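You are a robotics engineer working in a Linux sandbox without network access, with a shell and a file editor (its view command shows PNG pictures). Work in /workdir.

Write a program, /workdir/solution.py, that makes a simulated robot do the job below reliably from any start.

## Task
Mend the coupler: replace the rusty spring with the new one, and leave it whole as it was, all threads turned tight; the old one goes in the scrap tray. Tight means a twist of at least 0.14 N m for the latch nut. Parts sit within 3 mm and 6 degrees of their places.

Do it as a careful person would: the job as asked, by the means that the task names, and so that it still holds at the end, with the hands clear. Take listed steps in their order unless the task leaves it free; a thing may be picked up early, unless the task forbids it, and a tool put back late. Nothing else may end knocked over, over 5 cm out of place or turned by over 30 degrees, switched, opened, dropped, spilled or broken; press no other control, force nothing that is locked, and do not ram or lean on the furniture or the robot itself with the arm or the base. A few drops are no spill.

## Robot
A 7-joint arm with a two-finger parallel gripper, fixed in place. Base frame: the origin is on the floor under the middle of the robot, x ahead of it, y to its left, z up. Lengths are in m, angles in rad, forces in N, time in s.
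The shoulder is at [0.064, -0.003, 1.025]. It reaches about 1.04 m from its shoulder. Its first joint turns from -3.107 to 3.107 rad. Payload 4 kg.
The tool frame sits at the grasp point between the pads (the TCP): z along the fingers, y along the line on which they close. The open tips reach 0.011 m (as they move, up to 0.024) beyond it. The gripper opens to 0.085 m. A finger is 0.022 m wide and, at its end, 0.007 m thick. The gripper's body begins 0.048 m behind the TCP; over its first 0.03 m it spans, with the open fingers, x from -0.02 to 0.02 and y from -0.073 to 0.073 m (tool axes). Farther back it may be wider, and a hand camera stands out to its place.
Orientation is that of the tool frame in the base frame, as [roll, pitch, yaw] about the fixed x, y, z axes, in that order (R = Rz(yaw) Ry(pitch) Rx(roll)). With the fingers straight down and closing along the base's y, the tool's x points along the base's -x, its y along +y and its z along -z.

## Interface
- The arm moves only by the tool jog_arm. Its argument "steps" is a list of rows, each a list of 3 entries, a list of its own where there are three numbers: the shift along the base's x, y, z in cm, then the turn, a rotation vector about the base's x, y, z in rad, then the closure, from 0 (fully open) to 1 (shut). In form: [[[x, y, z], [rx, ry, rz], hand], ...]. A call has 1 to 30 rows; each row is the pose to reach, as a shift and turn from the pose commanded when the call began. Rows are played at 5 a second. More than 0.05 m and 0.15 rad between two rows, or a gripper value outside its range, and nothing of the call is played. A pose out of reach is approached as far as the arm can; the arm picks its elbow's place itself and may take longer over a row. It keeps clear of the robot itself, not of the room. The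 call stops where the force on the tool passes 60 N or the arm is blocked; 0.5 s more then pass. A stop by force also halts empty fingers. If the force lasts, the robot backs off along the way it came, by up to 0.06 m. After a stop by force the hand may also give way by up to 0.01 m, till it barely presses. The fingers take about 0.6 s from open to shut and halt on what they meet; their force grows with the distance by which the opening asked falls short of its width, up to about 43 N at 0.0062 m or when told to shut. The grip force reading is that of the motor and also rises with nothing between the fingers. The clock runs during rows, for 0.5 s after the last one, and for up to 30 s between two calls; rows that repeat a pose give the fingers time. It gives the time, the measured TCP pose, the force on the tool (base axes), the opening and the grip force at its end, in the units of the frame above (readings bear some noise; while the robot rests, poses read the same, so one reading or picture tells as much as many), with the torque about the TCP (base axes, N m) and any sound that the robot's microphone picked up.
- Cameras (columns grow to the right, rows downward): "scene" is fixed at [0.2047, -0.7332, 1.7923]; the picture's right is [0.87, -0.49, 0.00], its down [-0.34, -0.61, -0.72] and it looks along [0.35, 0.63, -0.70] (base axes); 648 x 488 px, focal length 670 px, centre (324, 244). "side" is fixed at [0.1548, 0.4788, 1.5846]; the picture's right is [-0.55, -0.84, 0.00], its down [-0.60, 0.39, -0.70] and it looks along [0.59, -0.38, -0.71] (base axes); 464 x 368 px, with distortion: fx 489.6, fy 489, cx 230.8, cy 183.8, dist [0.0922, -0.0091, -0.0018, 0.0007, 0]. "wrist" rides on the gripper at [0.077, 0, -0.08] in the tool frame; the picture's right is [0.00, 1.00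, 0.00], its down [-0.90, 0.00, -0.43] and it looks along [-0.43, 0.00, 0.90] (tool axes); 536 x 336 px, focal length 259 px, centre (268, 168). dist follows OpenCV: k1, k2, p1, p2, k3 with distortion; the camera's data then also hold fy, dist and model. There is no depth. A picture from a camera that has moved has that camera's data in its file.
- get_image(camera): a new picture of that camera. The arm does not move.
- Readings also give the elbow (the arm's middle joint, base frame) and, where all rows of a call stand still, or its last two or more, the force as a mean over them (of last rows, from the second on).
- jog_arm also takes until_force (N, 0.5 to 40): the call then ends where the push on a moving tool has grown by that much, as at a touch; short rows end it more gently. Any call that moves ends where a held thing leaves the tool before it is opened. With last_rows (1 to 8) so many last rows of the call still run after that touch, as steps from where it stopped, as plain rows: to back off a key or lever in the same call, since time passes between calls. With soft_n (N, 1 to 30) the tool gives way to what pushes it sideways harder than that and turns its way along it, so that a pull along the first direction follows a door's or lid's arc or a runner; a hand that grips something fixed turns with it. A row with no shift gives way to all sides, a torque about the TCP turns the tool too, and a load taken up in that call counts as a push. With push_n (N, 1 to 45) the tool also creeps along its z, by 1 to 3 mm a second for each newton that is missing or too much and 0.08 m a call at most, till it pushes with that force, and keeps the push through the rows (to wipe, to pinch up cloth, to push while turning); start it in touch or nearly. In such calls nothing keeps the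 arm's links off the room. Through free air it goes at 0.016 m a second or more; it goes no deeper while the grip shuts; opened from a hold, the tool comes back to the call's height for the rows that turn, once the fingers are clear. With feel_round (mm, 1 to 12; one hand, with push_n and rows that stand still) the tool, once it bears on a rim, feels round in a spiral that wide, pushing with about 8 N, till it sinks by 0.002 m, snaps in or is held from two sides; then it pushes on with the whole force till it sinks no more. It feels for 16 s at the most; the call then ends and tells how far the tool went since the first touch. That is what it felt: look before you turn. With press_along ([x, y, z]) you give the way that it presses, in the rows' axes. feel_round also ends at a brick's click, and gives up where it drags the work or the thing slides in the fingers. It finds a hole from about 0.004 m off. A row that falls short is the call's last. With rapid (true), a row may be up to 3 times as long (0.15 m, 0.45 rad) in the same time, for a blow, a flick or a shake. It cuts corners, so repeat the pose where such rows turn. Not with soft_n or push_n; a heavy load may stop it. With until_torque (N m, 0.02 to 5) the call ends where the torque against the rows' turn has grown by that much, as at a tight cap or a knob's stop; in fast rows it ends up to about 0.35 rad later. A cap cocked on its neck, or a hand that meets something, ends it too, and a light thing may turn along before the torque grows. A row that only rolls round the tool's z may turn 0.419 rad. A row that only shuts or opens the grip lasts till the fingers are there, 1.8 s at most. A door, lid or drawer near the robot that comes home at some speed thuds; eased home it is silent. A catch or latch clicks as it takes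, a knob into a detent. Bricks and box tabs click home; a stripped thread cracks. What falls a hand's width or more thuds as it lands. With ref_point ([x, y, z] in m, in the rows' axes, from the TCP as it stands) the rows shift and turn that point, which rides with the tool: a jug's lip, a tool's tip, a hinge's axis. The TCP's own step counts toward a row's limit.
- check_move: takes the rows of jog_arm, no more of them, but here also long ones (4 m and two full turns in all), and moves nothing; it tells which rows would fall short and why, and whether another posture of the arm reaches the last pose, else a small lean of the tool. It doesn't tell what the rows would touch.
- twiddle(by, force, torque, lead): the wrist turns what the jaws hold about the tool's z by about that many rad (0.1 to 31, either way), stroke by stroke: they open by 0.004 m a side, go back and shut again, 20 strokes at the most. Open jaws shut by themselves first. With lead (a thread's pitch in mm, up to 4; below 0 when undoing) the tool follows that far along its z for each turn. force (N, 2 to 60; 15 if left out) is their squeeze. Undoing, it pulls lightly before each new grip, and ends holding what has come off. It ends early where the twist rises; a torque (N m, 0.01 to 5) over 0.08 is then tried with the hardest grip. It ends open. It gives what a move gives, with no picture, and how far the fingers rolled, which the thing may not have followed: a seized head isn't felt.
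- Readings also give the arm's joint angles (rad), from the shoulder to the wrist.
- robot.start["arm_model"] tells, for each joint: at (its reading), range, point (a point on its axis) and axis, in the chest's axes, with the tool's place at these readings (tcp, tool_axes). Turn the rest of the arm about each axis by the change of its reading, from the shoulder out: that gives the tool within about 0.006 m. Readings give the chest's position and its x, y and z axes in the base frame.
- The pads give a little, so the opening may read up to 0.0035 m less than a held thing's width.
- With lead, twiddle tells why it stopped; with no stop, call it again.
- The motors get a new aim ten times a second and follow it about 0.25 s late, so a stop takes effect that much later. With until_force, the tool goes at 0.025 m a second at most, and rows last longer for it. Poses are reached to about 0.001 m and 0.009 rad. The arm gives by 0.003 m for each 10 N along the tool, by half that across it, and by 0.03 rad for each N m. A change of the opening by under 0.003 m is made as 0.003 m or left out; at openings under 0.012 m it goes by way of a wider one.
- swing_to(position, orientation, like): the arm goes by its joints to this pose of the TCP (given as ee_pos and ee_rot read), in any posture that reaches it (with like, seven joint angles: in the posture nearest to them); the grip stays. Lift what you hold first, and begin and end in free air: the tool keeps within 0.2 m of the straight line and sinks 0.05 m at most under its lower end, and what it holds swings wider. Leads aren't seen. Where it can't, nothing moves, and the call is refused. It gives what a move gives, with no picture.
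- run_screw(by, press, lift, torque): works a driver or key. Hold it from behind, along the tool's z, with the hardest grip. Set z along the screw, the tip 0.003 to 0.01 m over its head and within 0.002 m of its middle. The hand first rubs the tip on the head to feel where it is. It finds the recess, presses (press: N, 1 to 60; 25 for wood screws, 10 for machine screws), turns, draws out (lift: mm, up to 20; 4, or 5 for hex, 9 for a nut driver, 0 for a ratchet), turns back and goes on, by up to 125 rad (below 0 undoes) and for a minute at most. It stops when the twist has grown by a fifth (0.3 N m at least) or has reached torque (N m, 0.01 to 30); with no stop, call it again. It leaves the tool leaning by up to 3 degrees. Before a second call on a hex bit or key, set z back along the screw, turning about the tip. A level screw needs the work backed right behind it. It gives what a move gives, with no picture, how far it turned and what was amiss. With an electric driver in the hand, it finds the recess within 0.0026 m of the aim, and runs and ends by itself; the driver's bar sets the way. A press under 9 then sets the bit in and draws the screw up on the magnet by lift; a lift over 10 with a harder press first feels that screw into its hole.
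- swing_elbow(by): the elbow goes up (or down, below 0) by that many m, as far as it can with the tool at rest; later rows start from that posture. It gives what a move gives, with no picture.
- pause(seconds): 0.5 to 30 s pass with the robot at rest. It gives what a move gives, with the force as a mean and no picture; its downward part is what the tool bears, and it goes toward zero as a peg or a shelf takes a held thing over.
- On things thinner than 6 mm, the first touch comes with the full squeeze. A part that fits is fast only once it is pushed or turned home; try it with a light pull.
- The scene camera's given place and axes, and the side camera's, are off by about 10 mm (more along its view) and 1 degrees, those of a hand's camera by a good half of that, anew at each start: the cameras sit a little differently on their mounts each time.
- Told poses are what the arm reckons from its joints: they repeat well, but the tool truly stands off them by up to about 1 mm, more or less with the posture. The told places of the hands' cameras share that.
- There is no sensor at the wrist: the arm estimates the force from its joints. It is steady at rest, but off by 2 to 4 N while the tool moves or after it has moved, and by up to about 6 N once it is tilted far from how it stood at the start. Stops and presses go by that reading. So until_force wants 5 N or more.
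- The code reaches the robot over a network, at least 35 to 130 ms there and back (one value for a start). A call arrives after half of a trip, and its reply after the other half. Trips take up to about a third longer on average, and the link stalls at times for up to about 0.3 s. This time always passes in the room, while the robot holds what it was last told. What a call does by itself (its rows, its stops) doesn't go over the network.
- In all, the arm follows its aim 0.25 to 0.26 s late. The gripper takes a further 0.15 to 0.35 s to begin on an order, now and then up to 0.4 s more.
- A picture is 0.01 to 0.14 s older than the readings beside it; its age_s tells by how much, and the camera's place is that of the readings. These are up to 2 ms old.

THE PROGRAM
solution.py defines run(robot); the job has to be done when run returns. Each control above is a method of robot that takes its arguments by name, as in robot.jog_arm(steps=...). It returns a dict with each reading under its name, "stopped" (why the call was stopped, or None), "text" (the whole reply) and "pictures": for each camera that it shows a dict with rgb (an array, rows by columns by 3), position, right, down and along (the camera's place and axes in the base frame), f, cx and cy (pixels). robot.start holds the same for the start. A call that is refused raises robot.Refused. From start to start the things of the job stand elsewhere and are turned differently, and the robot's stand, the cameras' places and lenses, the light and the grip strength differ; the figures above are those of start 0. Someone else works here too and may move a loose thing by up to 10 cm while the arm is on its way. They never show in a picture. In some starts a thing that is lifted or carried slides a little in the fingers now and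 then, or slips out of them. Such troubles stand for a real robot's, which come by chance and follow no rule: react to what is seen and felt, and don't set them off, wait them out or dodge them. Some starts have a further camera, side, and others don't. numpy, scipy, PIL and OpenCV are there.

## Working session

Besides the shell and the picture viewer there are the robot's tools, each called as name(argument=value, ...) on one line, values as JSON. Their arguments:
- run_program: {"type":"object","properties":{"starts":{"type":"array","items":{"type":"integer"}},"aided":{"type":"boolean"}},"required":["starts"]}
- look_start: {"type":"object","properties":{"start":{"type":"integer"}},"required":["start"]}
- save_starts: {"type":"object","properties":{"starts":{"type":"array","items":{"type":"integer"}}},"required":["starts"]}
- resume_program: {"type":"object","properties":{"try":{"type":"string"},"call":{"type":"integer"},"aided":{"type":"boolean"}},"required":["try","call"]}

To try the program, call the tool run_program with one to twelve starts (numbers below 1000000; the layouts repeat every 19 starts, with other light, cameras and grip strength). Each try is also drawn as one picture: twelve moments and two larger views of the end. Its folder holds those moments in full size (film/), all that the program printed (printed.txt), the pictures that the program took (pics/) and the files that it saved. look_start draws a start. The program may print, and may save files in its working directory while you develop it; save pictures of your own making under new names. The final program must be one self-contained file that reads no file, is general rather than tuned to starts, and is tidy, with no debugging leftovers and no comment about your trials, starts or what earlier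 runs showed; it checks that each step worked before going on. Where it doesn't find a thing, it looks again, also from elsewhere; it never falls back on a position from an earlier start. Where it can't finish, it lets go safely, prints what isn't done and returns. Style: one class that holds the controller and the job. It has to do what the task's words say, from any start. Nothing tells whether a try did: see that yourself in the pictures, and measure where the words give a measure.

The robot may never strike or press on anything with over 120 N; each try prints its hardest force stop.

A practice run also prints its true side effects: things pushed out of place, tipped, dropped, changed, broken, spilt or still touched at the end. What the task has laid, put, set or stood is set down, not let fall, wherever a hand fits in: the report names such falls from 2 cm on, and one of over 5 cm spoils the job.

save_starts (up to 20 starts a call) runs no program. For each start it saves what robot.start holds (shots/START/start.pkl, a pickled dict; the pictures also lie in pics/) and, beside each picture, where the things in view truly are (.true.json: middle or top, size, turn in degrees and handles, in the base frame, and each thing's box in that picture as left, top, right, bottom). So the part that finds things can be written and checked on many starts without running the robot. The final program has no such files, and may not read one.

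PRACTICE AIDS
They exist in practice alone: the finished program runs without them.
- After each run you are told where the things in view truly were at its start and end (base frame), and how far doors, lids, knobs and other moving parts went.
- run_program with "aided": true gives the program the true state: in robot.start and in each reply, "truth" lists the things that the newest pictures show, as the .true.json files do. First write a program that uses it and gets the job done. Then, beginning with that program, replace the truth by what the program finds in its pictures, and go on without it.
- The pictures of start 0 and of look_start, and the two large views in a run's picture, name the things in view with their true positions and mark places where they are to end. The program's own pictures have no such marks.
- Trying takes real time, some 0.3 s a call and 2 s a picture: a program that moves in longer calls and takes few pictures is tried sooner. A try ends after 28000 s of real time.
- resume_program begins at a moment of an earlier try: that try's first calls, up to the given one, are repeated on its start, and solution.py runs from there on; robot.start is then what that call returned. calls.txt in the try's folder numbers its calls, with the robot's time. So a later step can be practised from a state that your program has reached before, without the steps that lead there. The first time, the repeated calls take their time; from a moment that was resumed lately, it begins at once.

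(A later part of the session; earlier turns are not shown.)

```bash
cd /workdir; cat src/a_head.py; cat src/b_vision.py
```

```text
"""Mend the ball coupler: swap its rusty latch spring for the new one.

On the coupler's stud sit, from the bottom up: spring, clamp, washer, nut. The stud's frame has its
origin on top of the stud and its x toward the coupler's tail. A part's frame has its origin in the
middle of its hole, on its underside.
"""
import contextlib
import functools
import itertools
import math
from types import SimpleNamespace

import cv2
import numpy as np
from scipy.ndimage import distance_transform_edt, map_coordinates
from scipy.optimize import least_squares
from scipy.spatial.transform import Rotation

MM = 0.001
UP = np.array([0.0, 0.0, 1.0])

# The arm: its shoulder, the hand's length from the wrist to the TCP, and how far the wrist may go.
SHOULDER = np.array([0.06, 0.0, 1.025])
HAND_LENGTH = 0.3095
WRIST_REACH = 0.72
FULL_OPENING = 85 * MM
FINGER_WIDTH = 22 * MM
# How far the hand may tilt about its closing line near the bench, with its camera down and up.
LEAST_TILT, MOST_TILT = -0.62, 1.0
# How far a part may slide in the fingers without being lost.
SLIDE = 10 * MM
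# Fingers that shut farther than this hold no part.
LEAST_WIDTH = 11 * MM

# The bench's height is a first guess that a touch on the stud corrects.
BENCH_Z = 0.740
BENCH_COLOUR = np.array([137.5, 110.0, 82.0])
STUD_TOP = 117 * MM
TRAY_FLOOR, TRAY_RIM = 4 * MM, 22 * MM
# A nut that is not yet screwed on rests this far below the stud's top.
THREAD_START = -9 * MM
PITCH_MM = 1.5
TIGHT_TORQUE = 0.3

# Each part's size, where its underside sits below the stud's top, how far above its underside the fingertips grip it,
# how wide they open for that, and the score at which a picture is taken to show it.
PARTS = {
    "old spring": SimpleNamespace(width=17.6 * MM, height=34 * MM, seat=-67 * MM, grip=18 * MM, opening=30 * MM, score=0.35),
    "new spring": SimpleNamespace(width=17.6 * MM, height=34 * MM, seat=-67 * MM, grip=18 * MM, opening=32 * MM, score=0.62),
    "clamp": SimpleNamespace(width=38 * MM, height=12 * MM, seat=-33 * MM, grip=1 * MM, opening=50 * MM, score=0.45),
    "washer": SimpleNamespace(width=30 * MM, height=3 * MM, seat=-21 * MM, grip=0.5 * MM, opening=42 * MM, score=0.6),
    "nut": SimpleNamespace(width=19 * MM, height=14 * MM, seat=-18 * MM, grip=1 * MM, opening=32 * MM, score=0.5),
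}

# The middle and the half sides of the box round the clamp.
CLAMP_MIDDLE, CLAMP_HALF = np.array([-9.5, 0, 6]) * MM, np.array([27.5, 19, 6]) * MM

# The coupler as boxes (lower and upper corner, mm, in the stud's frame): base plate, cup, channel floor, walls, stud.
COUPLER = np.array([[[-111, -55, -117], [146, 55, -106]], [[-96, -37, -106], [-21, 37, -35]], [[-21, -38, -106], [150, 38, -67]],
                    [[-58, -38, -67], [45, -33, -35]], [[-58, 33, -67], [45, 38, -35]],
                    [[45, -38, -67], [150, -33, -13]], [[45, 33, -67], [150, 38, -13]], [[-5, -5, -67], [5, 5, 0]]]) * MM
# Where a part can come to rest on the coupler (mm): from x, to x, half width, level. These are the cup, the channel and the base plate.
LEDGES = np.array([[-80, -36, 22, -58], [-21, 150, 33, -67], [-111, 146, 55, -106]]) * MM


# ---------------------------------------------------------------- geometry
def wrap(angle, period=2 * math.pi):
    return (angle + period / 2) % period - period / 2


def heading(angle):
    return np.array([math.cos(angle), math.sin(angle), 0.0])


def bearing(point):
    """The direction of a point as seen from the shoulder."""
    return math.atan2(point[1] - SHOULDER[1], point[0] - SHOULDER[0])


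def apart(one, other):
    """Level distance between points."""
    return np.linalg.norm((np.asarray(one) - other)[..., :2], axis=-1)


def at(point, z):
    return np.array([point[0], point[1], z])


def turn(vector):
    return Rotation.from_rotvec(vector).as_matrix()


def turn_between(start, end):
    return Rotation.from_matrix(end[:3, :3] @ start[:3, :3].T).as_rotvec()


def swing(start, end):
    """The shortest rotation vector from one unit vector to another."""
    axis = np.cross(start, end)
    size = np.linalg.norm(axis)
    return axis / size * math.atan2(size, start @ end) if size > 1e-9 else np.zeros(3)


def frame(position, axes=None):
    pose = np.eye(4)
    pose[:3, 3] = position
    if axes is not None:
        pose[:3, :3] = axes
    return pose


def upright(position, yaw=0.0):
    return frame(position, turn(UP * yaw))


def shifted(pose, shift):
    return frame(shift) @ pose


def raised(pose, z):
    return frame(at(pose[:3, 3], z), pose[:3, :3])


def nudge(pose, step):
    """The pose after a shift and a turn (six numbers) in its own axes."""
    return pose @ frame(step[:3], turn(step[3:]))


def carry(pose, points):
    return np.asarray(points) @ pose[:3, :3].T + pose[:3, 3]


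def yaw_of(pose):
    return math.atan2(pose[1, 0], pose[0, 0])


def box_corners(xs, ys, zs):
    return np.array([[x, y, z] for x in xs for y in ys for z in zs])


def circle(radius, z, count=24):
    angles = np.arange(count) * 2 * math.pi / count
    return np.stack([radius * np.cos(angles), radius * np.sin(angles), np.full(count, z)], 1)


def cylinder(radius, low, high):
    return np.vstack([circle(radius, low), circle(radius, high)])


# ---------------------------------------------------------------- the hand
def tool_pose(position, azimuth, lean=(0.0, 0.0, 0.0)):
    """Fingers down with the camera toward `azimuth`, then leant by a rotation vector."""
    c, s = math.cos(azimuth), math.sin(azimuth)
    return frame(position, turn(lean) @ np.array([[c, s, 0.0], [s, -c, 0.0], [0.0, 0.0, -1.0]]))


def tilted(tool, tilt):
    """The tool pose turned about its closing line, so that the camera goes up."""
    return nudge(tool, [0, 0, 0, 0, tilt, 0])


def drawn_back(tool, z):
    """The tool pose moved, as steeply as can be square to its closing line, till the TCP is at this height."""
    way = UP - tool[:3, 1] * tool[2, 1]
    return shifted(tool, way * (z - tool[2, 3]) / way[2])


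def tilt_of(tool):
    return math.asin(tool[2, 0])


def azimuth_and_lean(tool):
    lean = swing(-UP, tool[:3, 2])
    return yaw_of(turn(-lean) @ tool[:3, :3]), lean


def outward_lean(position, angle):
    return np.cross(-UP, heading(bearing(position))) * angle


def wrist_of(tool):
    return tool[:3, 3] - HAND_LENGTH * tool[:3, 2]


def reachable(tool, shifts=0.0):
    return np.linalg.norm(wrist_of(tool) + shifts - SHOULDER, axis=-1) <= WRIST_REACH


def within_reach(tool):
    """The same tool pose, leant outward about the TCP as far as the arm needs."""
    for angle in np.arange(0, 1.0, 0.01):
        leant = frame(tool[:3, 3], turn(outward_lean(tool[:3, 3], angle)) @ tool[:3, :3])
        if reachable(leant):
            break
    return leant


def tip_reach(opening):
    """How far the fingertips stand beyond the TCP."""
    return MM * float(np.interp(opening / MM, [0, 15, 25, 35, 45, 60, 85], [24.5, 24.6, 24.3, 23.4, 22.2, 19.2, 11.3]))


def finger_solids(tool, opening):
    """Boxes that enclose the fingers as the hand camera sees them."""
    half, tip = opening / 2, tip_reach(opening)
    boxes = []
    for side in (-1, 1):
        boxes.append(box_corners((-13 * MM, 13 * MM), (side * (half - MM), side * (half + 9 * MM)), (tip - 40 * MM, tip + 2 * MM)))
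        boxes.append(box_corners((-15 * MM, 15 * MM), (side * half, side * (half + 18 * MM)), (tip - 50 * MM, tip - 9 * MM)))
        boxes.append(box_corners((-21 * MM, 21 * MM), (side * (half - 4 * MM), side * (half + 45 * MM)), (-70 * MM, tip - 39 * MM)))
    return [carry(tool, box) for box in boxes]


@functools.cache
def hand_points(opening):
    """Points on the fingers and their way as they shut, the gripper's body, the camera and the wrist, in the tool frame."""
    half, tip = opening / 2 / MM, tip_reach(opening) / MM
    sections = np.array([(-78, 30, 64 + 0.22 * half), (-63, 20, 58 + 0.37 * half), (-48, 20, 50 + 0.54 * half), (-33, 19, 41 + 0.7 * half),
                         (tip - 42, 15, half + 22), (tip - 26, 13, half + 16), (tip - 12, 12, half + 14), (tip, 11, half + 7)])
    points = [box_corners((60, 88), np.linspace(-45, 45, 5), (-72,)), box_corners((100, -68), (-45, 0, 45), (-97,))]
    points += [circle(50, z, 12) for z in (-105, -150, -200, -250, -310, -350)]
    for z in np.linspace(-78, tip, 18):
        x, y = (np.interp(z, sections[:, 0], sections[:, k]) for k in (1, 2))
        ys = np.linspace(half - 5, y, 4 if z > -20 else 7)
        points.append(box_corners(np.linspace(-x, x, 5), [*ys, *-ys], (z,)))
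    return np.vstack(points) * MM


# ---------------------------------------------------------------- the parts
def solid(part):
    """The corners of a part's convex hull."""
    size = PARTS[part]
    if part == "clamp":
        return CLAMP_MIDDLE + CLAMP_HALF * box_corners(*[(-1, 1)] * 3)
    if part == "nut":
        return np.vstack([circle(10.97 * MM, 0, 6), circle(10.97 * MM, 10.8 * MM, 6), circle(8 * MM, size.height)])
    return cylinder(size.width / 2, 0, size.height)


def middle(part, pose):
    return carry(pose, UP * PARTS[part].height / 2)


def lowest(part, pose):
    return carry(pose, solid(part))[:, 2].min()


def highest(part, pose):
    return carry(pose, solid(part))[:, 2].max()


def resting_poses(part, place):
    """The ways in which a part can rest on a level surface, with its middle over this place."""
    ways = [(0.0, 0.0)]
    if "spring" in part:
        ways += [(math.pi / 2, yaw) for yaw in np.arange(18) * math.pi / 18]
    if part == "nut":
        ways = [(pitch, yaw) for pitch in (0.0, math.pi) for yaw in np.arange(4) * math.pi / 12]
        ways += [(math.pi / 2, yaw) for yaw in np.arange(24) * math.pi / 12]
    poses = [frame(np.zeros(3), Rotation.from_euler("zyz", [math.pi / 2, pitch, yaw]).as_matrix()) for pitch, yaw in ways]
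    return [shifted(pose, place - at(middle(part, pose), lowest(part, pose))) for pose in poses]


def opening_for(part, pose, tool):
    """The opening at which the fingers just pass a resting part."""
    across = carry(np.linalg.inv(tool) @ pose, solid(part))[:, 1]
    return min(round(2 * np.abs(across).max() + 11 * MM, 3), FULL_OPENING)


def standing(pose):
    return abs(pose[2, 2]) > 0.9


def right_way_up(part, pose):
    return pose[2, 2] > 0.9 or (standing(pose) and part != "nut")


def grip_pose(part, pose, azimuth, tilt=0.0, side=0.0):
    """The tool pose that grips a resting part, which then sits `side` along the tool's x."""
    rise = middle(part, pose)[2] - lowest(part, pose) - (PARTS[part].grip if standing(pose) else 1 * MM)
    depth = (rise - (FINGER_WIDTH / 2 + side * np.sign(tilt)) * abs(math.sin(tilt))) / math.cos(tilt)
    return tilted(tool_pose(middle(part, pose), azimuth), tilt) @ frame([-side, 0, depth - tip_reach(PARTS[part].width)])


def box_grips(pose):
    """Grips more or less square to any two faces of the clamp, however it lies."""
    box = pose @ frame(CLAMP_MIDDLE)
    for across in [*box[:3, :3].T, *-box[:3, :3].T]:
        level = tool_pose(box[:3, 3], math.atan2(across[0], -across[1]))
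        square = frame(box[:3, 3], turn(swing(level[:3, 1], across)) @ level[:3, :3])
        for roll, tilt, twist in itertools.product((0.0, 0.3, -0.3), (0.0, 0.3, -0.3, 0.6), (0.0, 0.35, -0.35, 0.7, -0.7)):
            middled = nudge(square, [0, 0, 0, roll, tilt, twist])
            if abs(middled[2, 1]) > 0.6 or (roll and twist):
                continue
            opening = opening_for("clamp", pose, middled)
            tips = box_corners((-FINGER_WIDTH / 2, FINGER_WIDTH / 2), (-opening / 2, opening / 2), (0,))
            for side, depth in itertools.product((0, 8, -8, 16, -16), (5, 1, -5, -12)):
                ends = middled @ frame([side * MM, 0, depth * MM])
                pinched = carry(np.linalg.inv(box) @ ends, -3 * MM * UP)
                if np.all(np.abs(pinched) < CLAMP_HALF) and carry(ends, tips)[:, 2].min() > lowest("clamp", pose) + 0.5 * MM:
                    yield ends @ frame(-UP * tip_reach(opening - 11 * MM))


def placing_pose(part, hold, place, azimuth, tilt):
    """The tool pose at which a held part, or else a fingertip, meets the surface at `place`."""
    tool = tilted(tool_pose(np.zeros(3), azimuth), tilt)
    tips = carry(tool, box_corners((-FINGER_WIDTH / 2, FINGER_WIDTH / 2), (0,), (tip_reach(PARTS[part].width),)))
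    return shifted(tool, place - at(middle(part, tool @ hold), min(lowest(part, tool @ hold), tips[:, 2].min())))


def righting_tilt(part, hold, tilt):
    """The tilt that lays the clamp lowest, or gives another part, gripped at `tilt`, a quarter turn toward upright if it can."""
    if part == "clamp":
        return min(np.arange(-12, 21) / 20, key=lambda angle: carry(placing_pose(part, hold, 0 * UP, 0.0, angle) @ hold, CLAMP_MIDDLE)[2] + 2 * MM * abs(angle))
    turned = float(np.clip(tilt - math.copysign(math.pi / 2, tilt), LEAST_TILT, MOST_TILT))
    before, after = ((tilted(tool_pose(np.zeros(3), 0.0), angle) @ hold)[2, 2] for angle in (tilt, turned))
    gain = after - before if part == "nut" else abs(after) - abs(before)
    return turned if abs(turned - tilt) > 1.39 and gain > 0.5 else tilt


def turning_grips(part, pose, azimuths):
    """The grips, with the camera toward one of these azimuths, from which a fallen part can be turned toward upright."""
    grips = [grip_pose(part, pose, azimuth, tilt, -math.copysign(3 * MM, tilt)) for azimuth in azimuths for tilt in (-0.57, -0.42, 0.8, 0.95)]
    return [tool for tool in grips if righting_tilt(part, np.linalg.inv(tool) @ pose, tilt_of(tool)) != tilt_of(tool)]

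# ---------------------------------------------------------------- pictures
def colour_gains(picture):
    """Factors on red, green and blue that give the bench top its usual colour."""
    r, g, b = cv2.split(picture["rgb"].astype(np.float32))
    bench = (r > 1.1 * g) & (r < 1.45 * g) & (b < 0.87 * g) & (b > 0.62 * g) & (g > 40)
    return BENCH_COLOUR / np.median(picture["rgb"][bench], axis=0) if bench.mean() > 0.04 else np.ones(3)


def make_view(picture, gains):
    """A picture with its colours balanced and its lens straightened."""
    rgb = cv2.GaussianBlur((picture["rgb"] * gains).astype(np.float32), (0, 0), 0.6)
    lens = np.array([[picture["f"], 0, picture["cx"]], [0, picture.get("fy", picture["f"]), picture["cy"]], [0, 0, 1.0]])
    if np.any(picture.get("dist", 0)):
        rgb = cv2.undistort(rgb, lens, np.asarray(picture["dist"], float))
    axes = Rotation.from_matrix(np.stack([picture[k] for k in ("right", "down", "along")], 1)).as_matrix()
    return SimpleNamespace(rgb=rgb, lens=lens, pose=frame(picture["position"], axes), hidden=np.zeros(rgb.shape[:2], np.uint8))


def project(view, points, pose=None):
    pose = view.pose if pose is None else pose
    local = (np.asarray(points) - pose[:3, 3]) @ pose[:3, :3]
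    return (local / np.maximum(local[..., 2:], 1e-3) @ view.lens.T)[..., :2]


def on_level(view, pixels, z):
    """Where the rays through these pixels meet a level plane."""
    pixels = np.asarray(pixels, float)
< truncated lines 353-533 >
...h.sin(yaw), ys * math.cos(yaw) - xs * math.sin(yaw)
        body = (x < 18) & (x > -37) & (abs(y) < 19) & (np.hypot(x + 54, y) > 24.7)
        face = body & (np.hypot(x, y) > 15)
        rim = (~body & (x < 28) & (x > -45) & (abs(y) < 27)) | (np.hypot(x, y) < 13)
        score = cv2.filter2D(brass, -1, (face / face.sum() - rim / rim.sum()).astype(np.float32), borderType=cv2.BORDER_CONSTANT)
        peak = np.unravel_index(np.argmax(score), score.shape)
        if score[peak] > best[0]:
            best = (float(score[peak]), upright(at(points[peak], centre[2]), yaw))
    return best[1], best[0]


def find_stack(view, guess, half):
    """The assembled latch's pose and edges in a square round a guess of the clamp's place, or None."""
    matches = [match_clamp(view, guess + UP * lift * MM, half) for lift in (0, -8, 8, -16, 16)]
    fits = [fit_outline(view, STACK, pose, [5 * MM, 5 * MM, 5 * MM, 0.02, 0.02, 0.15], STACK_SOLIDS) for pose, score in matches if score > 0.45]
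    pose, share, edges = max(fits, key=lambda fit: fit[1], default=(None, 0.0, None))
    return SimpleNamespace(pose=pose, edges=edges) if share > 0.6 else None


def nose_first(views, pose):
    """The clamp's pose, or that turned end for end: whichever puts its hole and its hollow nose where less brass shows."""
    hollows = box_corners((-35, -33, -2, 2), (-3, 3), (6,)) * MM
    return min((pose, pose @ upright(2 * at(CLAMP_MIDDLE, 0), math.pi)), key=lambda one: sum(
        map_coordinates(tint(view, "brass"), project(view, carry(one, hollows)).T[::-1], order=1).sum() for view in views))


def fit_flat(view, part, guess):
    """The exact pose of a part that stands near a guess and on its level, or None where too little of its outline shows."""
    pose, share, _ = fit_outline(view, [(part, 0)], guess, [3 * MM, 3 * MM, 0.01 * MM, 0.001, 0.001, 0.1 if part == "clamp" else 0.001])
    return upright(pose[:3, 3], yaw_of(pose)) if share > (0.7 if part == "clamp" else 0.5) else None


def brass_patches(view, z):
    """Middles (on this level) and convex outlines (in pixels) of the brass patches that are as big and as stout as the clamp."""
    mask = (tint(view, "dark brass") > 0.5) | ((tint(view, "brass") > 0.5) & (view.rgb[..., 1] > 100))
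    labels = cv2.connectedComponents(closed(mask.astype(np.uint8)))[1] * opened(mask, 5)
    found = []
    for patch in (labels == k for k in np.unique(labels)[1:]):
        hull = cv2.convexHull(cv2.findNonZero(patch.astype(np.uint8))).reshape(-1, 2)
        centre, sides, _ = cv2.minAreaRect(on_level(view, hull, z)[:, :2].astype(np.float32))
        if min(sides) > 12 * MM and 30 * MM < max(sides) < 110 * MM and patch.sum() > 0.4 * cv2.contourArea(hull):
            found.append((at(centre, z), hull))
    return found


def fit_box(views, place):
    """The clamp's pose, however it lies, from its silhouettes near a place in several views; None where they do not suit it."""
    eyes, rays, normal, moment = [], [], 0.0, 0.0
    for view in views:
        centre, hull = min(brass_patches(view, place[2]), key=lambda patch: apart(patch[0], place), default=(None, None))
        if centre is None or apart(centre, place) > 60 * MM:
            continue
        lengths = np.append(0, np.cumsum(np.linalg.norm(np.roll(hull, -1, 0) - hull, axis=1)))
        pixels = np.column_stack([np.interp(np.arange(40) * lengths[-1] / 40, lengths, np.append(line, line[0])) for line in hull.T])
        blind = cv2.dilate(view.hidden, np.ones((7, 7)), borderValue=1)
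        rays.append(on_level(view, pixels[map_coordinates(blind, pixels.T[::-1], order=0) == 0], 0.0) - view.pose[:3, 3])
        eyes.append(np.tile(view.pose[:3, 3], (len(rays[-1]), 1)))
        sight = centre - view.pose[:3, 3]
        across = np.eye(3) - np.outer(sight, sight) / (sight @ sight)
        normal, moment = normal + across, moment + across @ centre
    if len(rays) < 2:
        return None
    eyes, rays = np.vstack(eyes), np.vstack(rays)

    def clearance(x):
        """How far each ray passes the box, in mm. A ray that cuts it counts less, since the box may be hidden there."""
        axes = turn(x[3:] / 30)
        normals = np.cross((rays @ axes)[:, None], np.eye(3))
        offsets = np.abs(np.sum(normals * ((eyes - x[:3] * MM) @ axes)[:, None], 2)) - np.abs(normals) @ CLAMP_HALF
        gaps = np.max(offsets / np.maximum(np.linalg.norm(normals, axis=2), 1e-6), 1) / MM
        return np.maximum(gaps, 0.5 * gaps)

    turns = [(yaw, pitch, roll) for yaw in (0, 45, 90, 135) for pitch, roll in ((0, 0), (50, 0), (-50, 0), (0, 50), (0, -50), (0, 90), (85, 0))]
    starts = [np.append(np.linalg.solve(normal, moment) / MM, 30 * vector) for vector in Rotation.from_euler("ZYX", turns, degrees=True).as_rotvec()]
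    best = min((least_squares(clearance, start, loss="soft_l1", f_scale=0.7, max_nfev=30) for start in starts), key=lambda fit: fit.cost)
    axes = turn(best.x[3:] / 30)
    pose = frame(best.x[:3] * MM, axes if axes[2, 2] > 0 else axes * [1, -1, -1]) @ frame(-CLAMP_MIDDLE)
    return nose_first(views, pose) if np.percentile(np.abs(best.fun), 70) < 1.2 else None


def find_tray(view, bench_z):
    """Middle, yaw and half sides of the red tray's rim, or None where it isn't seen whole."""
    for contour in cv2.findContours((tint(view, "red") > 0.5).astype(np.uint8), cv2.RETR_EXTERNAL, cv2.CHAIN_APPROX_SIMPLE)[0]:
        centre, sides, angle = cv2.minAreaRect(on_level(view, contour[:, 0], bench_z + TRAY_RIM)[:, :2].astype(np.float32))
        if 0.115 < min(sides) < 0.145 and 0.145 < max(sides) < 0.18:
            return SimpleNamespace(pose=upright(at(centre, bench_z + TRAY_FLOOR), math.radians(angle)), half=np.array(sides) / 2)
    return None


def pixels_per_metre(view, point):
    return view.lens[0, 0] / max((point - view.pose[:3, 3]) @ view.pose[:3, 2], 0.05)


def edge_field(rgb):
    """The edges of a picture as cosine and sine of twice their angle, and as a strength that levels off at 1."""
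    gx, gy = (cv2.Sobel(rgb, cv2.CV_32F, *order) / 8 for order in ((1, 0), (0, 1)))
    xx, yy, xy = (gx * gx).mean(2), (gy * gy).mean(2), (gx * gy).mean(2)
    return np.dstack([xx - yy, 2 * xy, xx + yy]) / (xx + yy + (1.5 + 0.025 * rgb.mean(2)) ** 2)[..., None]


def cues(view, part, steel, scale):
    """The layers in which a part is matched, and a map of where to try that; `steel` masks the coupler."""
    edges = edge_field(view.rgb) * (view.hidden == 0)[..., None]
    mean = cv2.GaussianBlur(edges, (0, 0), 6 * MM * scale)
    knotty = mean[..., 2] - np.hypot(mean[..., 0], mean[..., 1])
    if part in ("nut", "washer"):
        return np.dstack([edges[..., :2], tint(view, "blue"), tint(view, "grey") * (steel == 0)]), knotty
    if part == "new spring":
        green = view.rgb[..., 1]
        rough = cv2.morphologyEx(green, cv2.MORPH_GRADIENT, np.ones((3, 3))) / (cv2.blur(green, (5, 5)) + 20)
        coloured = cv2.dilate(np.maximum(tint(view, "rust"), tint(view, "brass")), np.ones((3, 3)))
        rough = np.clip((rough - 0.1) / 0.15, 0, 1) * (view.hidden == 0)
        layer = np.where(steel > 0, rough * (1 - coloured), np.sqrt(rough * closed(tint(view, "grey"))))
    else:
        layer = tint(view, "rust")
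    size = 2 * round(1.6 * MM * scale) + 1
    layer = cv2.morphologyEx(layer.astype(np.float32), cv2.MORPH_CLOSE, np.ones((size, size)))
    return layer[..., None], np.minimum(cv2.GaussianBlur(layer, (0, 0), 6 * MM * scale), knotty)


def template(view, part, pose, corner, size):
    """Weights on the layers of `cues` for a part at this pose, in a square of the picture, and the score without any cue."""
    canvas = np.zeros((size, size, 3), np.uint8)

    def fill(points, colour):
        pixels = cv2.convexHull((16 * (project(view, carry(pose, points)) - corner)).round().astype(np.int32))
        cv2.fillConvexPoly(canvas, pixels, colour, cv2.LINE_AA, 4)

    fill(solid(part), (255, 255, 255))
    inside = canvas[..., 0] > 200
    away = distance_transform_edt(~inside) / pixels_per_metre(view, pose[:3, 3])
    ring = (away > MM) & (away < 7 * MM)
    ring = ring / max(ring.sum(), 1)
    if "spring" in part:
        return (inside / max(inside.sum(), 1) - ring)[..., None], 0.0
    eye = carry(np.linalg.inv(pose), view.pose[:3, 3])
    height = PARTS[part].height
    if part == "nut":
        canvas[:] = 0
        hexagon, collar = solid(part)[:12], cylinder(8 * MM, 10.8 * MM, height)
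        fill(collar, (0, 0, 255))
        fill(hexagon, (255, 255, 255))
        for k in range(6):
            if eye @ heading((k + 0.5) * math.pi / 3) > 9.5 * MM:
                fill(hexagon[[k, (k + 1) % 6, k + 6, (k + 1) % 6 + 6]], (60 + 50 * (k % 3),) * 3)
        if eye[2] > 10.8 * MM:
            fill(collar, (0, 0, 255))
    if not 0 < eye[2] < height:
        fill(circle(5.7 * MM, height * (eye[2] > 0)), (0, 0, 0))
    picture = cv2.GaussianBlur(canvas.astype(np.float32), (0, 0), 0.6)
    edges = edge_field(picture / 8)
    blue = (picture[..., 2] - picture[..., 0]) / 255
    weight = 0.8 / max(inside.sum(), 1)
    return np.dstack([1.4 * edges[..., :2] / max(edges[..., 2].sum(), 1), weight * (3 * blue - inside), -0.6 * ring]), -weight * blue.sum()


def coiled(view, pose):
    """How well the edges on a spring at this pose run round its axis, from -1 to 1."""
    rings = np.vstack([circle(8 * MM, z) for z in np.linspace(3 * MM, 31 * MM, 15)])
    eye = carry(np.linalg.inv(pose), view.pose[:3, 3])[:2]
    rings = rings[rings[:, :2] @ eye > 4 * MM * np.linalg.norm(eye)]
    pixels = project(view, carry(pose, rings))
    angle = 2 * np.arctan2(*(project(view, carry(pose, rings @ turn(UP * 0.01))) - pixels).T[::-1])
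    cosine, sine = (map_coordinates(layer, pixels.T[::-1], order=1) for layer in cv2.split(edge_field(view.rgb))[:2])
    return -float(np.mean(cosine * np.cos(angle) + sine * np.sin(angle)))


def match(view, layers, part, poses, reach):
    """Of these poses, each slid on its level by up to `reach`, the one that suits the layers best, and a score up to about 1."""
    centre = middle(part, poses[0])
    scale = pixels_per_metre(view, centre)
    half, margin = math.ceil(0.032 * scale), math.ceil(reach * scale)
    corner = project(view, centre).round() - half
    size = 2 * (half + margin) + 1
    window = cv2.warpAffine(layers.astype(np.float32), np.hstack([np.eye(2), margin - corner[:, None]]), (size, size))
    best = (-math.inf, None)
    for pose in poses:
        weights, base = template(view, part, pose, corner, 2 * half + 1)
        _, score, _, shift = cv2.minMaxLoc(cv2.matchTemplate(window, weights.astype(np.float32), cv2.TM_CCORR))
        place = middle(part, pose)
        found = shifted(pose, on_level(view, project(view, place) + shift - margin, place[2]) - place)
        best = max(best, (score + base, found), key=lambda item: item[0])
    return best[1], best[0] + (0.5 * coiled(view, best[1]) if part == "new spring" else 0.0)


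def find_on_stud(view, part, seat):
    """The pose of a part that a view shows on the stud, at or near its seat, or None."""
    if "spring" in part:
        layers, _ = cues(view, part, np.ones_like(view.hidden), pixels_per_metre(view, seat[:3, 3]))
        return seat if match(view, layers, part, [seat], 2 * MM)[1] > PARTS[part].score - 0.1 else None
    guesses = [shifted(seat, UP * lift * MM) for lift in ((0, 5, 10) if part == "nut" else (0,))]
    if part == "clamp":
        guesses = [seat, match_clamp(view, seat[:3, 3], 0.06)[0]]
    spread = [2 * MM, 2 * MM, 3 * MM if part == "nut" else 0.5 * MM, 0.02, 0.02, 0.1]
    if part == "nut":
        spread[:2] = 0.3 * MM, 0.3 * MM
    pose, share, _ = max((fit_outline(view, [(part, 0)], guess, spread) for guess in guesses), key=lambda fit: fit[1])
    return upright(at(seat[:3, 3], pose[2, 3]), yaw_of(pose)) if share > 0.5 and apart(pose[:3, 3], seat[:3, 3]) < 5 * MM else None


def peaks(image, spacing, least):
    """Pixels at which an image is highest within `spacing` pixels, highest first."""
    size = 2 * int(spacing) + 1
    rows, columns = np.nonzero((image >= cv2.dilate(image, np.ones((size, size)))) & (image > least))
    return np.column_stack([columns, rows])[np.argsort(-image[rows, columns])]


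# ---------------------------------------------------------------- hand camera calibration
def pad_outline(opening):
    """The inner and rear edges of the two grey fingertips, in the tool frame, and their directions."""
    rear = tip_reach(opening) - 38.8 * MM
    points, along = [], []
    for side in (-1, 1):
        points += [[11 * MM, side * (opening / 2 + 2 * MM), rear + z * MM] for z in np.linspace(4, 34, 12)]
        points += [[11 * MM, side * (opening / 2 + y * MM), rear] for y in np.linspace(3.2, 6.2, 5)]
        along += [[0, 0, -side]] * 12 + [[0, 1, 0]] * 5
    return np.array(points), np.array(along, float)


def find_pads(views):
    """Edges of the open fingertips in each view, after a search over the camera's shift on its mount."""
    points, along = pad_outline(views[0].opening)
    inward = np.where(along[:, 1:2] > 0, [0, 0, 1], np.sign(points[:, 1:2]) * [0, 1, 0]) * 1.4 * MM
    shifts = np.stack(np.meshgrid(*[np.arange(-24, 25) * MM] * 2, np.arange(-34, 35, 2) * MM), -1).reshape(-1, 1, 3)
    score = np.inf
    for view in views:
        grey, dark = (map_coordinates(view.rgb[..., 1], project(view, carry(view.tool, points + way * inward - shifts), view.told).T[::-1],
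                                      order=0, cval=255).T for way in (1, -1))
        score = np.minimum(score, np.clip((grey - dark) / (grey + dark + 10), -0.1, 0.25) * (dark < 80) * (grey < 255))
    shift = shifts[np.argmax(score.mean(1)), 0]
    found = []
    for view in views:
        moved = SimpleNamespace(lens=view.lens, pose=frame(view.told[:3, 3] + view.tool[:3, :3] @ shift, view.told[:3, :3]))
        found.append(find_edges(moved, 2 * view.rgb[..., 1], view.tool, points, along, 4, 0 * view.hidden))
    return found


def calibrate(views, stack_edges, stack, height_spread):
    """The camera's error on its mount, the stack's pose and the misfit in pixels, from views in like postures."""
    pads = find_pads(views)
    scale = np.array([MM] * 3 + [0.01] * 3)

    def misfit(x):
        pose = upright(stack[:3, 3] + x[6:9] * MM, yaw_of(stack) + x[9] * 0.01)
        rows = []
        for view, on_stack, on_pads in zip(views, stack_edges, pads):
            camera = nudge(view.told, x[:6] * scale)
            rows += [edge_errors(view, on_stack, pose, camera), edge_errors(view, on_pads, view.tool, camera)]
        return np.concatenate(rows + [x[:3] / 12, x[3:6] / 1.2, x[8:9] * MM / height_spread])

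    fit = least_squares(misfit, np.zeros(10), loss="soft_l1", f_scale=0.5)
    pose = upright(stack[:3, 3] + fit.x[6:9] * MM, yaw_of(stack) + fit.x[9] * 0.01)
    enough = min(len(edges.points) for edges in pads) >= 12
    return fit.x[:6] * scale, pose, float(np.percentile(np.abs(fit.fun), 75)) if enough else math.inf
```

```bash
cd /workdir; sed -n 28,212p src/b_vision.py
```

```text
    pixels = np.asarray(pixels, float)
    rays = np.concatenate([pixels, np.ones_like(pixels[..., :1])], -1) @ np.linalg.inv(view.lens).T @ view.pose[:3, :3].T
    return view.pose[:3, 3] + rays * ((z - view.pose[2, 3]) / np.minimum(rays[..., 2:], -1e-3))


def shade(view, solids):
    """Mask of the pixels that these convex solids (arrays of corners) cover."""
    mask = np.zeros(view.hidden.shape, np.uint8)
    for corners in solids:
        cv2.fillConvexPoly(mask, cv2.convexHull(np.clip(project(view, corners), -2000, 2000).round().astype(np.int32)), 1)
    return mask


def plan_view(view, image, centre, half, pixel):
    """Resample an image onto the level square round `centre`; rows run along y, columns along x."""
    steps = np.arange(-round(half / pixel), round(half / pixel) + 1) * pixel
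    xs, ys = np.meshgrid(steps, steps)
    points = centre + np.stack([xs, ys, np.zeros_like(xs)], -1)
    pixels = project(view, points).astype(np.float32)
    return cv2.remap(image.astype(np.float32), pixels, None, cv2.INTER_LINEAR), points


def opened(mask, size):
    """A mask without its parts that are narrower than `size` pixels."""
    return cv2.morphologyEx(mask.astype(np.uint8), cv2.MORPH_OPEN, cv2.getStructuringElement(cv2.MORPH_ELLIPSE, (size, size))) > 0


def closed(image):
    return cv2.morphologyEx(image, cv2.MORPH_CLOSE, np.ones((3, 3)))


def tint(view, name):
    """How strongly each pixel shows a colour, from 0 to 1, whatever its brightness."""
    r, g, b = cv2.split(view.rgb)
    level = g + 8
    if name == "brass":
        value = ((2 * g - r - b) / level - 0.08) / 0.12 * (r > 0.92 * g)
    elif name == "dark brass":
        value = ((g - b) / level - 0.27) / 0.2 * (g > 0.58 * r) * (r > 0.92 * g)
    elif name == "blue":
        value = ((b - r) / (b + r + 16) - 0.08) / 0.1
    elif name == "red":
        value = ((r + b - 2 * g) / level - 0.25) / 0.2 * (r > 1.3 * b) * (g - b < 0.17 * (r - b))
    elif name == "rust":
        value = ((r - g) / level - 0.32) / 0.14 * (g - b > 0.17 * (r - b))
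    elif name == "grey":
        value = (0.26 - np.hypot(r - g, b - g) / level) / 0.12
    else:
        value = (0.2 - np.hypot(r - 1.25 * g, b - 0.745 * g) / level) / 0.1 * (g > 45) * (g < 175)
    return np.clip(value, 0, 1) * (view.hidden == 0)


def contrast(view, part):
    """An image, linear in colour, that is higher on the part than round it."""
    r, g, b = cv2.split(view.rgb)
    if part == "clamp":
        return np.maximum(2 * g - r - b, 0)
    if part == "nut":
        return np.maximum(b - r, 0)
    if part == "new spring":
        return closed(-np.abs(b - r))
    if part == "old spring":
        return closed(40 * tint(view, "rust"))
    return -np.abs(b - r)


# ---------------------------------------------------------------- outlines
def round_wall(radius, low, high, count=36):
    """Samples of a wall as rows of x, y, outward x, outward y, lower z, upper z."""
    out = circle(1.0, 0.0, count)[:, :2]
    return np.hstack([out * radius, out, np.tile([low, high], (count, 1))])


def clamp_wall():
    rows = [[17.6, y, 1, 0, 0, 12] for y in np.linspace(-16, 16, 13)]
    for side in (-1, 1):
        rows += [[x, side * 18.8, 0, side, 0, 12] for x in np.linspace(-33, 15, 15)]
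    rows += [[-54 + 24.7 * math.cos(a), 24.7 * math.sin(a), -math.cos(a), -math.sin(a), 0, 12] for a in np.linspace(-0.6, 0.6, 11)]
    return np.array(rows) * [MM, MM, 1, 1, MM, MM]


# Of the nut, its blue collar is tracked.
WALL = {"clamp": clamp_wall(), "washer": round_wall(14.5 * MM, 0, 3 * MM), "nut": round_wall(7.95 * MM, 10.8 * MM, 14 * MM),
        "new spring": round_wall(8.85 * MM, 0.7 * MM, 33.3 * MM), "old spring": round_wall(8.85 * MM, 0.7 * MM, 33.3 * MM)}
# What shows of the assembled latch, by height over the clamp's underside, and what hides parts of it.
STACK = [("clamp", 0.0), ("washer", 12 * MM), ("nut", 15 * MM)]
STACK_SOLIDS = [cylinder(12 * MM, 15 * MM, 27 * MM), cylinder(9.5 * MM, 27 * MM, 30 * MM), cylinder(6 * MM, 20 * MM, 34 * MM)]


def outline(view, part, pose):
    """Points on the part's silhouette in its own frame, and the outline's direction at each."""
    eye = carry(np.linalg.inv(pose), view.pose[:3, 3])
    wall = WALL[part]
    facing = np.sum((eye[:2] - wall[:, :2]) * wall[:, 2:4], 1) > 0
    points = np.column_stack([wall[:, :2], np.where(facing, wall[:, 4], wall[:, 5])])
    along = np.column_stack([-wall[:, 3], wall[:, 2], np.zeros(len(wall))])
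    for k in np.flatnonzero(facing != np.roll(facing, 1)) if "spring" in part else ():
        points = np.vstack([points, [[*wall[k, :2], z] for z in np.linspace(*wall[k, 4:], 10)]])
        along = np.vstack([along, np.tile(-UP if facing[k] else UP, (10, 1))])
    if part != "clamp":
        return points, along
    # The clamp's sides mirror what is round them, so only the tail's lower edge can be trusted, over the bright channel.
    usable = ~facing | ((wall[:, 2] > 0.99) & (pose[2, 3] > BENCH_Z + STUD_TOP / 2))
    return points[usable], along[usable]


def find_edges(view, image, pose, points, along, reach, blind):
    """For outline points, the nearest place across the outline where the image falls off."""
    pixels = project(view, carry(pose, points))
    tangent = project(view, carry(pose, points + 0.1 * MM * along)) - pixels
    normal = np.column_stack([-tangent[:, 1], tangent[:, 0]]) / np.linalg.norm(tangent, axis=1)[:, None]
    offsets = np.arange(-reach - 1.5, reach + 1.51, 0.5)
    probes = (pixels[:, None] + normal[:, None] * offsets[:, None]).transpose(2, 0, 1)[::-1]
    profile = map_coordinates(image, probes, order=1, mode="nearest")
    fall = profile[:, :-4] - profile[:, 4:]
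    offsets = offsets[2:-2]
    best = 1 + np.argmax((fall * np.exp(-0.5 * (offsets / (reach + 1)) ** 2))[:, 1:-1], 1)
    before, peak, after = (fall[np.arange(len(best)), best + k] for k in (-1, 0, 1))
    offset = offsets[best] + 0.5 * np.clip((after - before) / (2 * np.maximum(2 * peak - before - after, 1e-3)), -1, 1)
    seen = map_coordinates(blind, probes[:, :, len(offsets) // 2 + 2], order=0, cval=1) == 0
    good = seen & (peak > 7)
    return SimpleNamespace(points=points[good], pixels=(pixels + normal * offset[:, None])[good], normals=normal[good], visible=int(seen.sum()))


def edge_errors(view, edges, pose, camera=None):
    return np.sum((project(view, carry(pose, edges.points), camera) - edges.pixels) * edges.normals, 1)


def fit_outline(view, parts, pose, spread, solids=(), reaches=(6, 3, 2)):
    """Fit a rigid stack, given as (part, height over the stack's frame) pairs, to the edges in a view.

    `spread` is how far each of the pose's six numbers may be off. `solids` are corner arrays in the
    stack's frame that hide all parts but the nut. Returns the pose, the share of the outline that was
    found, and the edges.
    """
    images = {part: contrast(view, part) for part, _ in parts}
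    spread = np.asarray(spread, float)
    step = np.zeros(6)
    for reach in reaches:
        now = nudge(pose, step * spread)
        covered = view.hidden | shade(view, [carry(now, corners) for corners in solids])
        found = []
        for part, lift in parts:
            points, along = outline(view, part, now @ frame(UP * lift))
            found.append(find_edges(view, images[part], now, points + UP * lift, along, reach, view.hidden if part == "nut" else covered))
        edges = SimpleNamespace(**{key: np.vstack([getattr(one, key) for one in found]) for key in ("points", "pixels", "normals")})
        step = least_squares(lambda x: np.append(edge_errors(view, edges, nudge(pose, x * spread)), 0.7 * x), step,
                             loss="soft_l1", f_scale=0.5, max_nfev=12).x
    pose = nudge(pose, step * spread)
    share = np.sum(np.abs(edge_errors(view, edges, pose)) < 1.0) / max(sum(one.visible for one in found), 12)
    return pose, share, edges


# ---------------------------------------------------------------- finding things
def blobs(mask, points, smallest, largest):
    """Middles and masks of the patches of a plan view whose area lies in a range."""
    cell = (points[0, 1, 0] - points[0, 0, 0]) ** 2
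    count, labels, stats, _ = cv2.connectedComponentsWithStats(mask.astype(np.uint8))
    return [(points[labels == k].mean(0), labels == k) for k in range(1, count) if smallest < stats[k, cv2.CC_STAT_AREA] * cell < largest]


def coupler_candidates(view, bench_z):
    """Brass patches of the clamp's size that lie amid steel, with bench top farther round; best first."""
    centre = np.array([0.2, 0.0, bench_z + STUD_TOP + PARTS["washer"].seat])
    brass, points = plan_view(view, tint(view, "brass"), centre, 0.9, 3 * MM)
    grey, bench = (plan_view(view, tint(view, name), centre, 0.9, 3 * MM)[0] for name in ("grey", "bench"))
    ranked = []
    for place, patch in blobs(closed(brass) > 0.5, points, 400e-6, 4500e-6):
        away = np.linalg.norm(points - place, axis=2)
        area = brass[patch].sum() * (3 * MM) ** 2
        ranked.append((min(area / 1200e-6, 1) * grey[(away > 0.03) & (away < 0.05)].mean() * bench[(away > 0.09) & (away < 0.14)].mean(), place))
    return [place for score, place in sorted(ranked, key=lambda item: -item[0]) if score > 0.02]


def match_clamp(view, centre, half):
    """The upright clamp's likeliest pose in a square, and a score up to 1."""
    pixel = 1.5 * MM
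    brass, points = plan_view(view, tint(view, "brass"), centre + UP * PARTS["clamp"].height, half, pixel)
    xs, ys = np.meshgrid(*[np.arange(-34, 35) * pixel / MM] * 2)
    best = (-1.0, None)
    for yaw in np.arange(48) * math.pi / 24:
        x, y = xs * math.cos(yaw) + ys * math.sin(yaw), ys * math.cos(yaw) - xs * math.sin(yaw)
        body = (x < 18) & (x > -37) & (abs(y) < 19) & (np.hypot(x + 54, y) > 24.7)
        face = body & (np.hypot(x, y) > 15)
        rim = (~body & (x < 28) & (x > -45) & (abs(y) < 27)) | (np.hypot(x, y) < 13)
```

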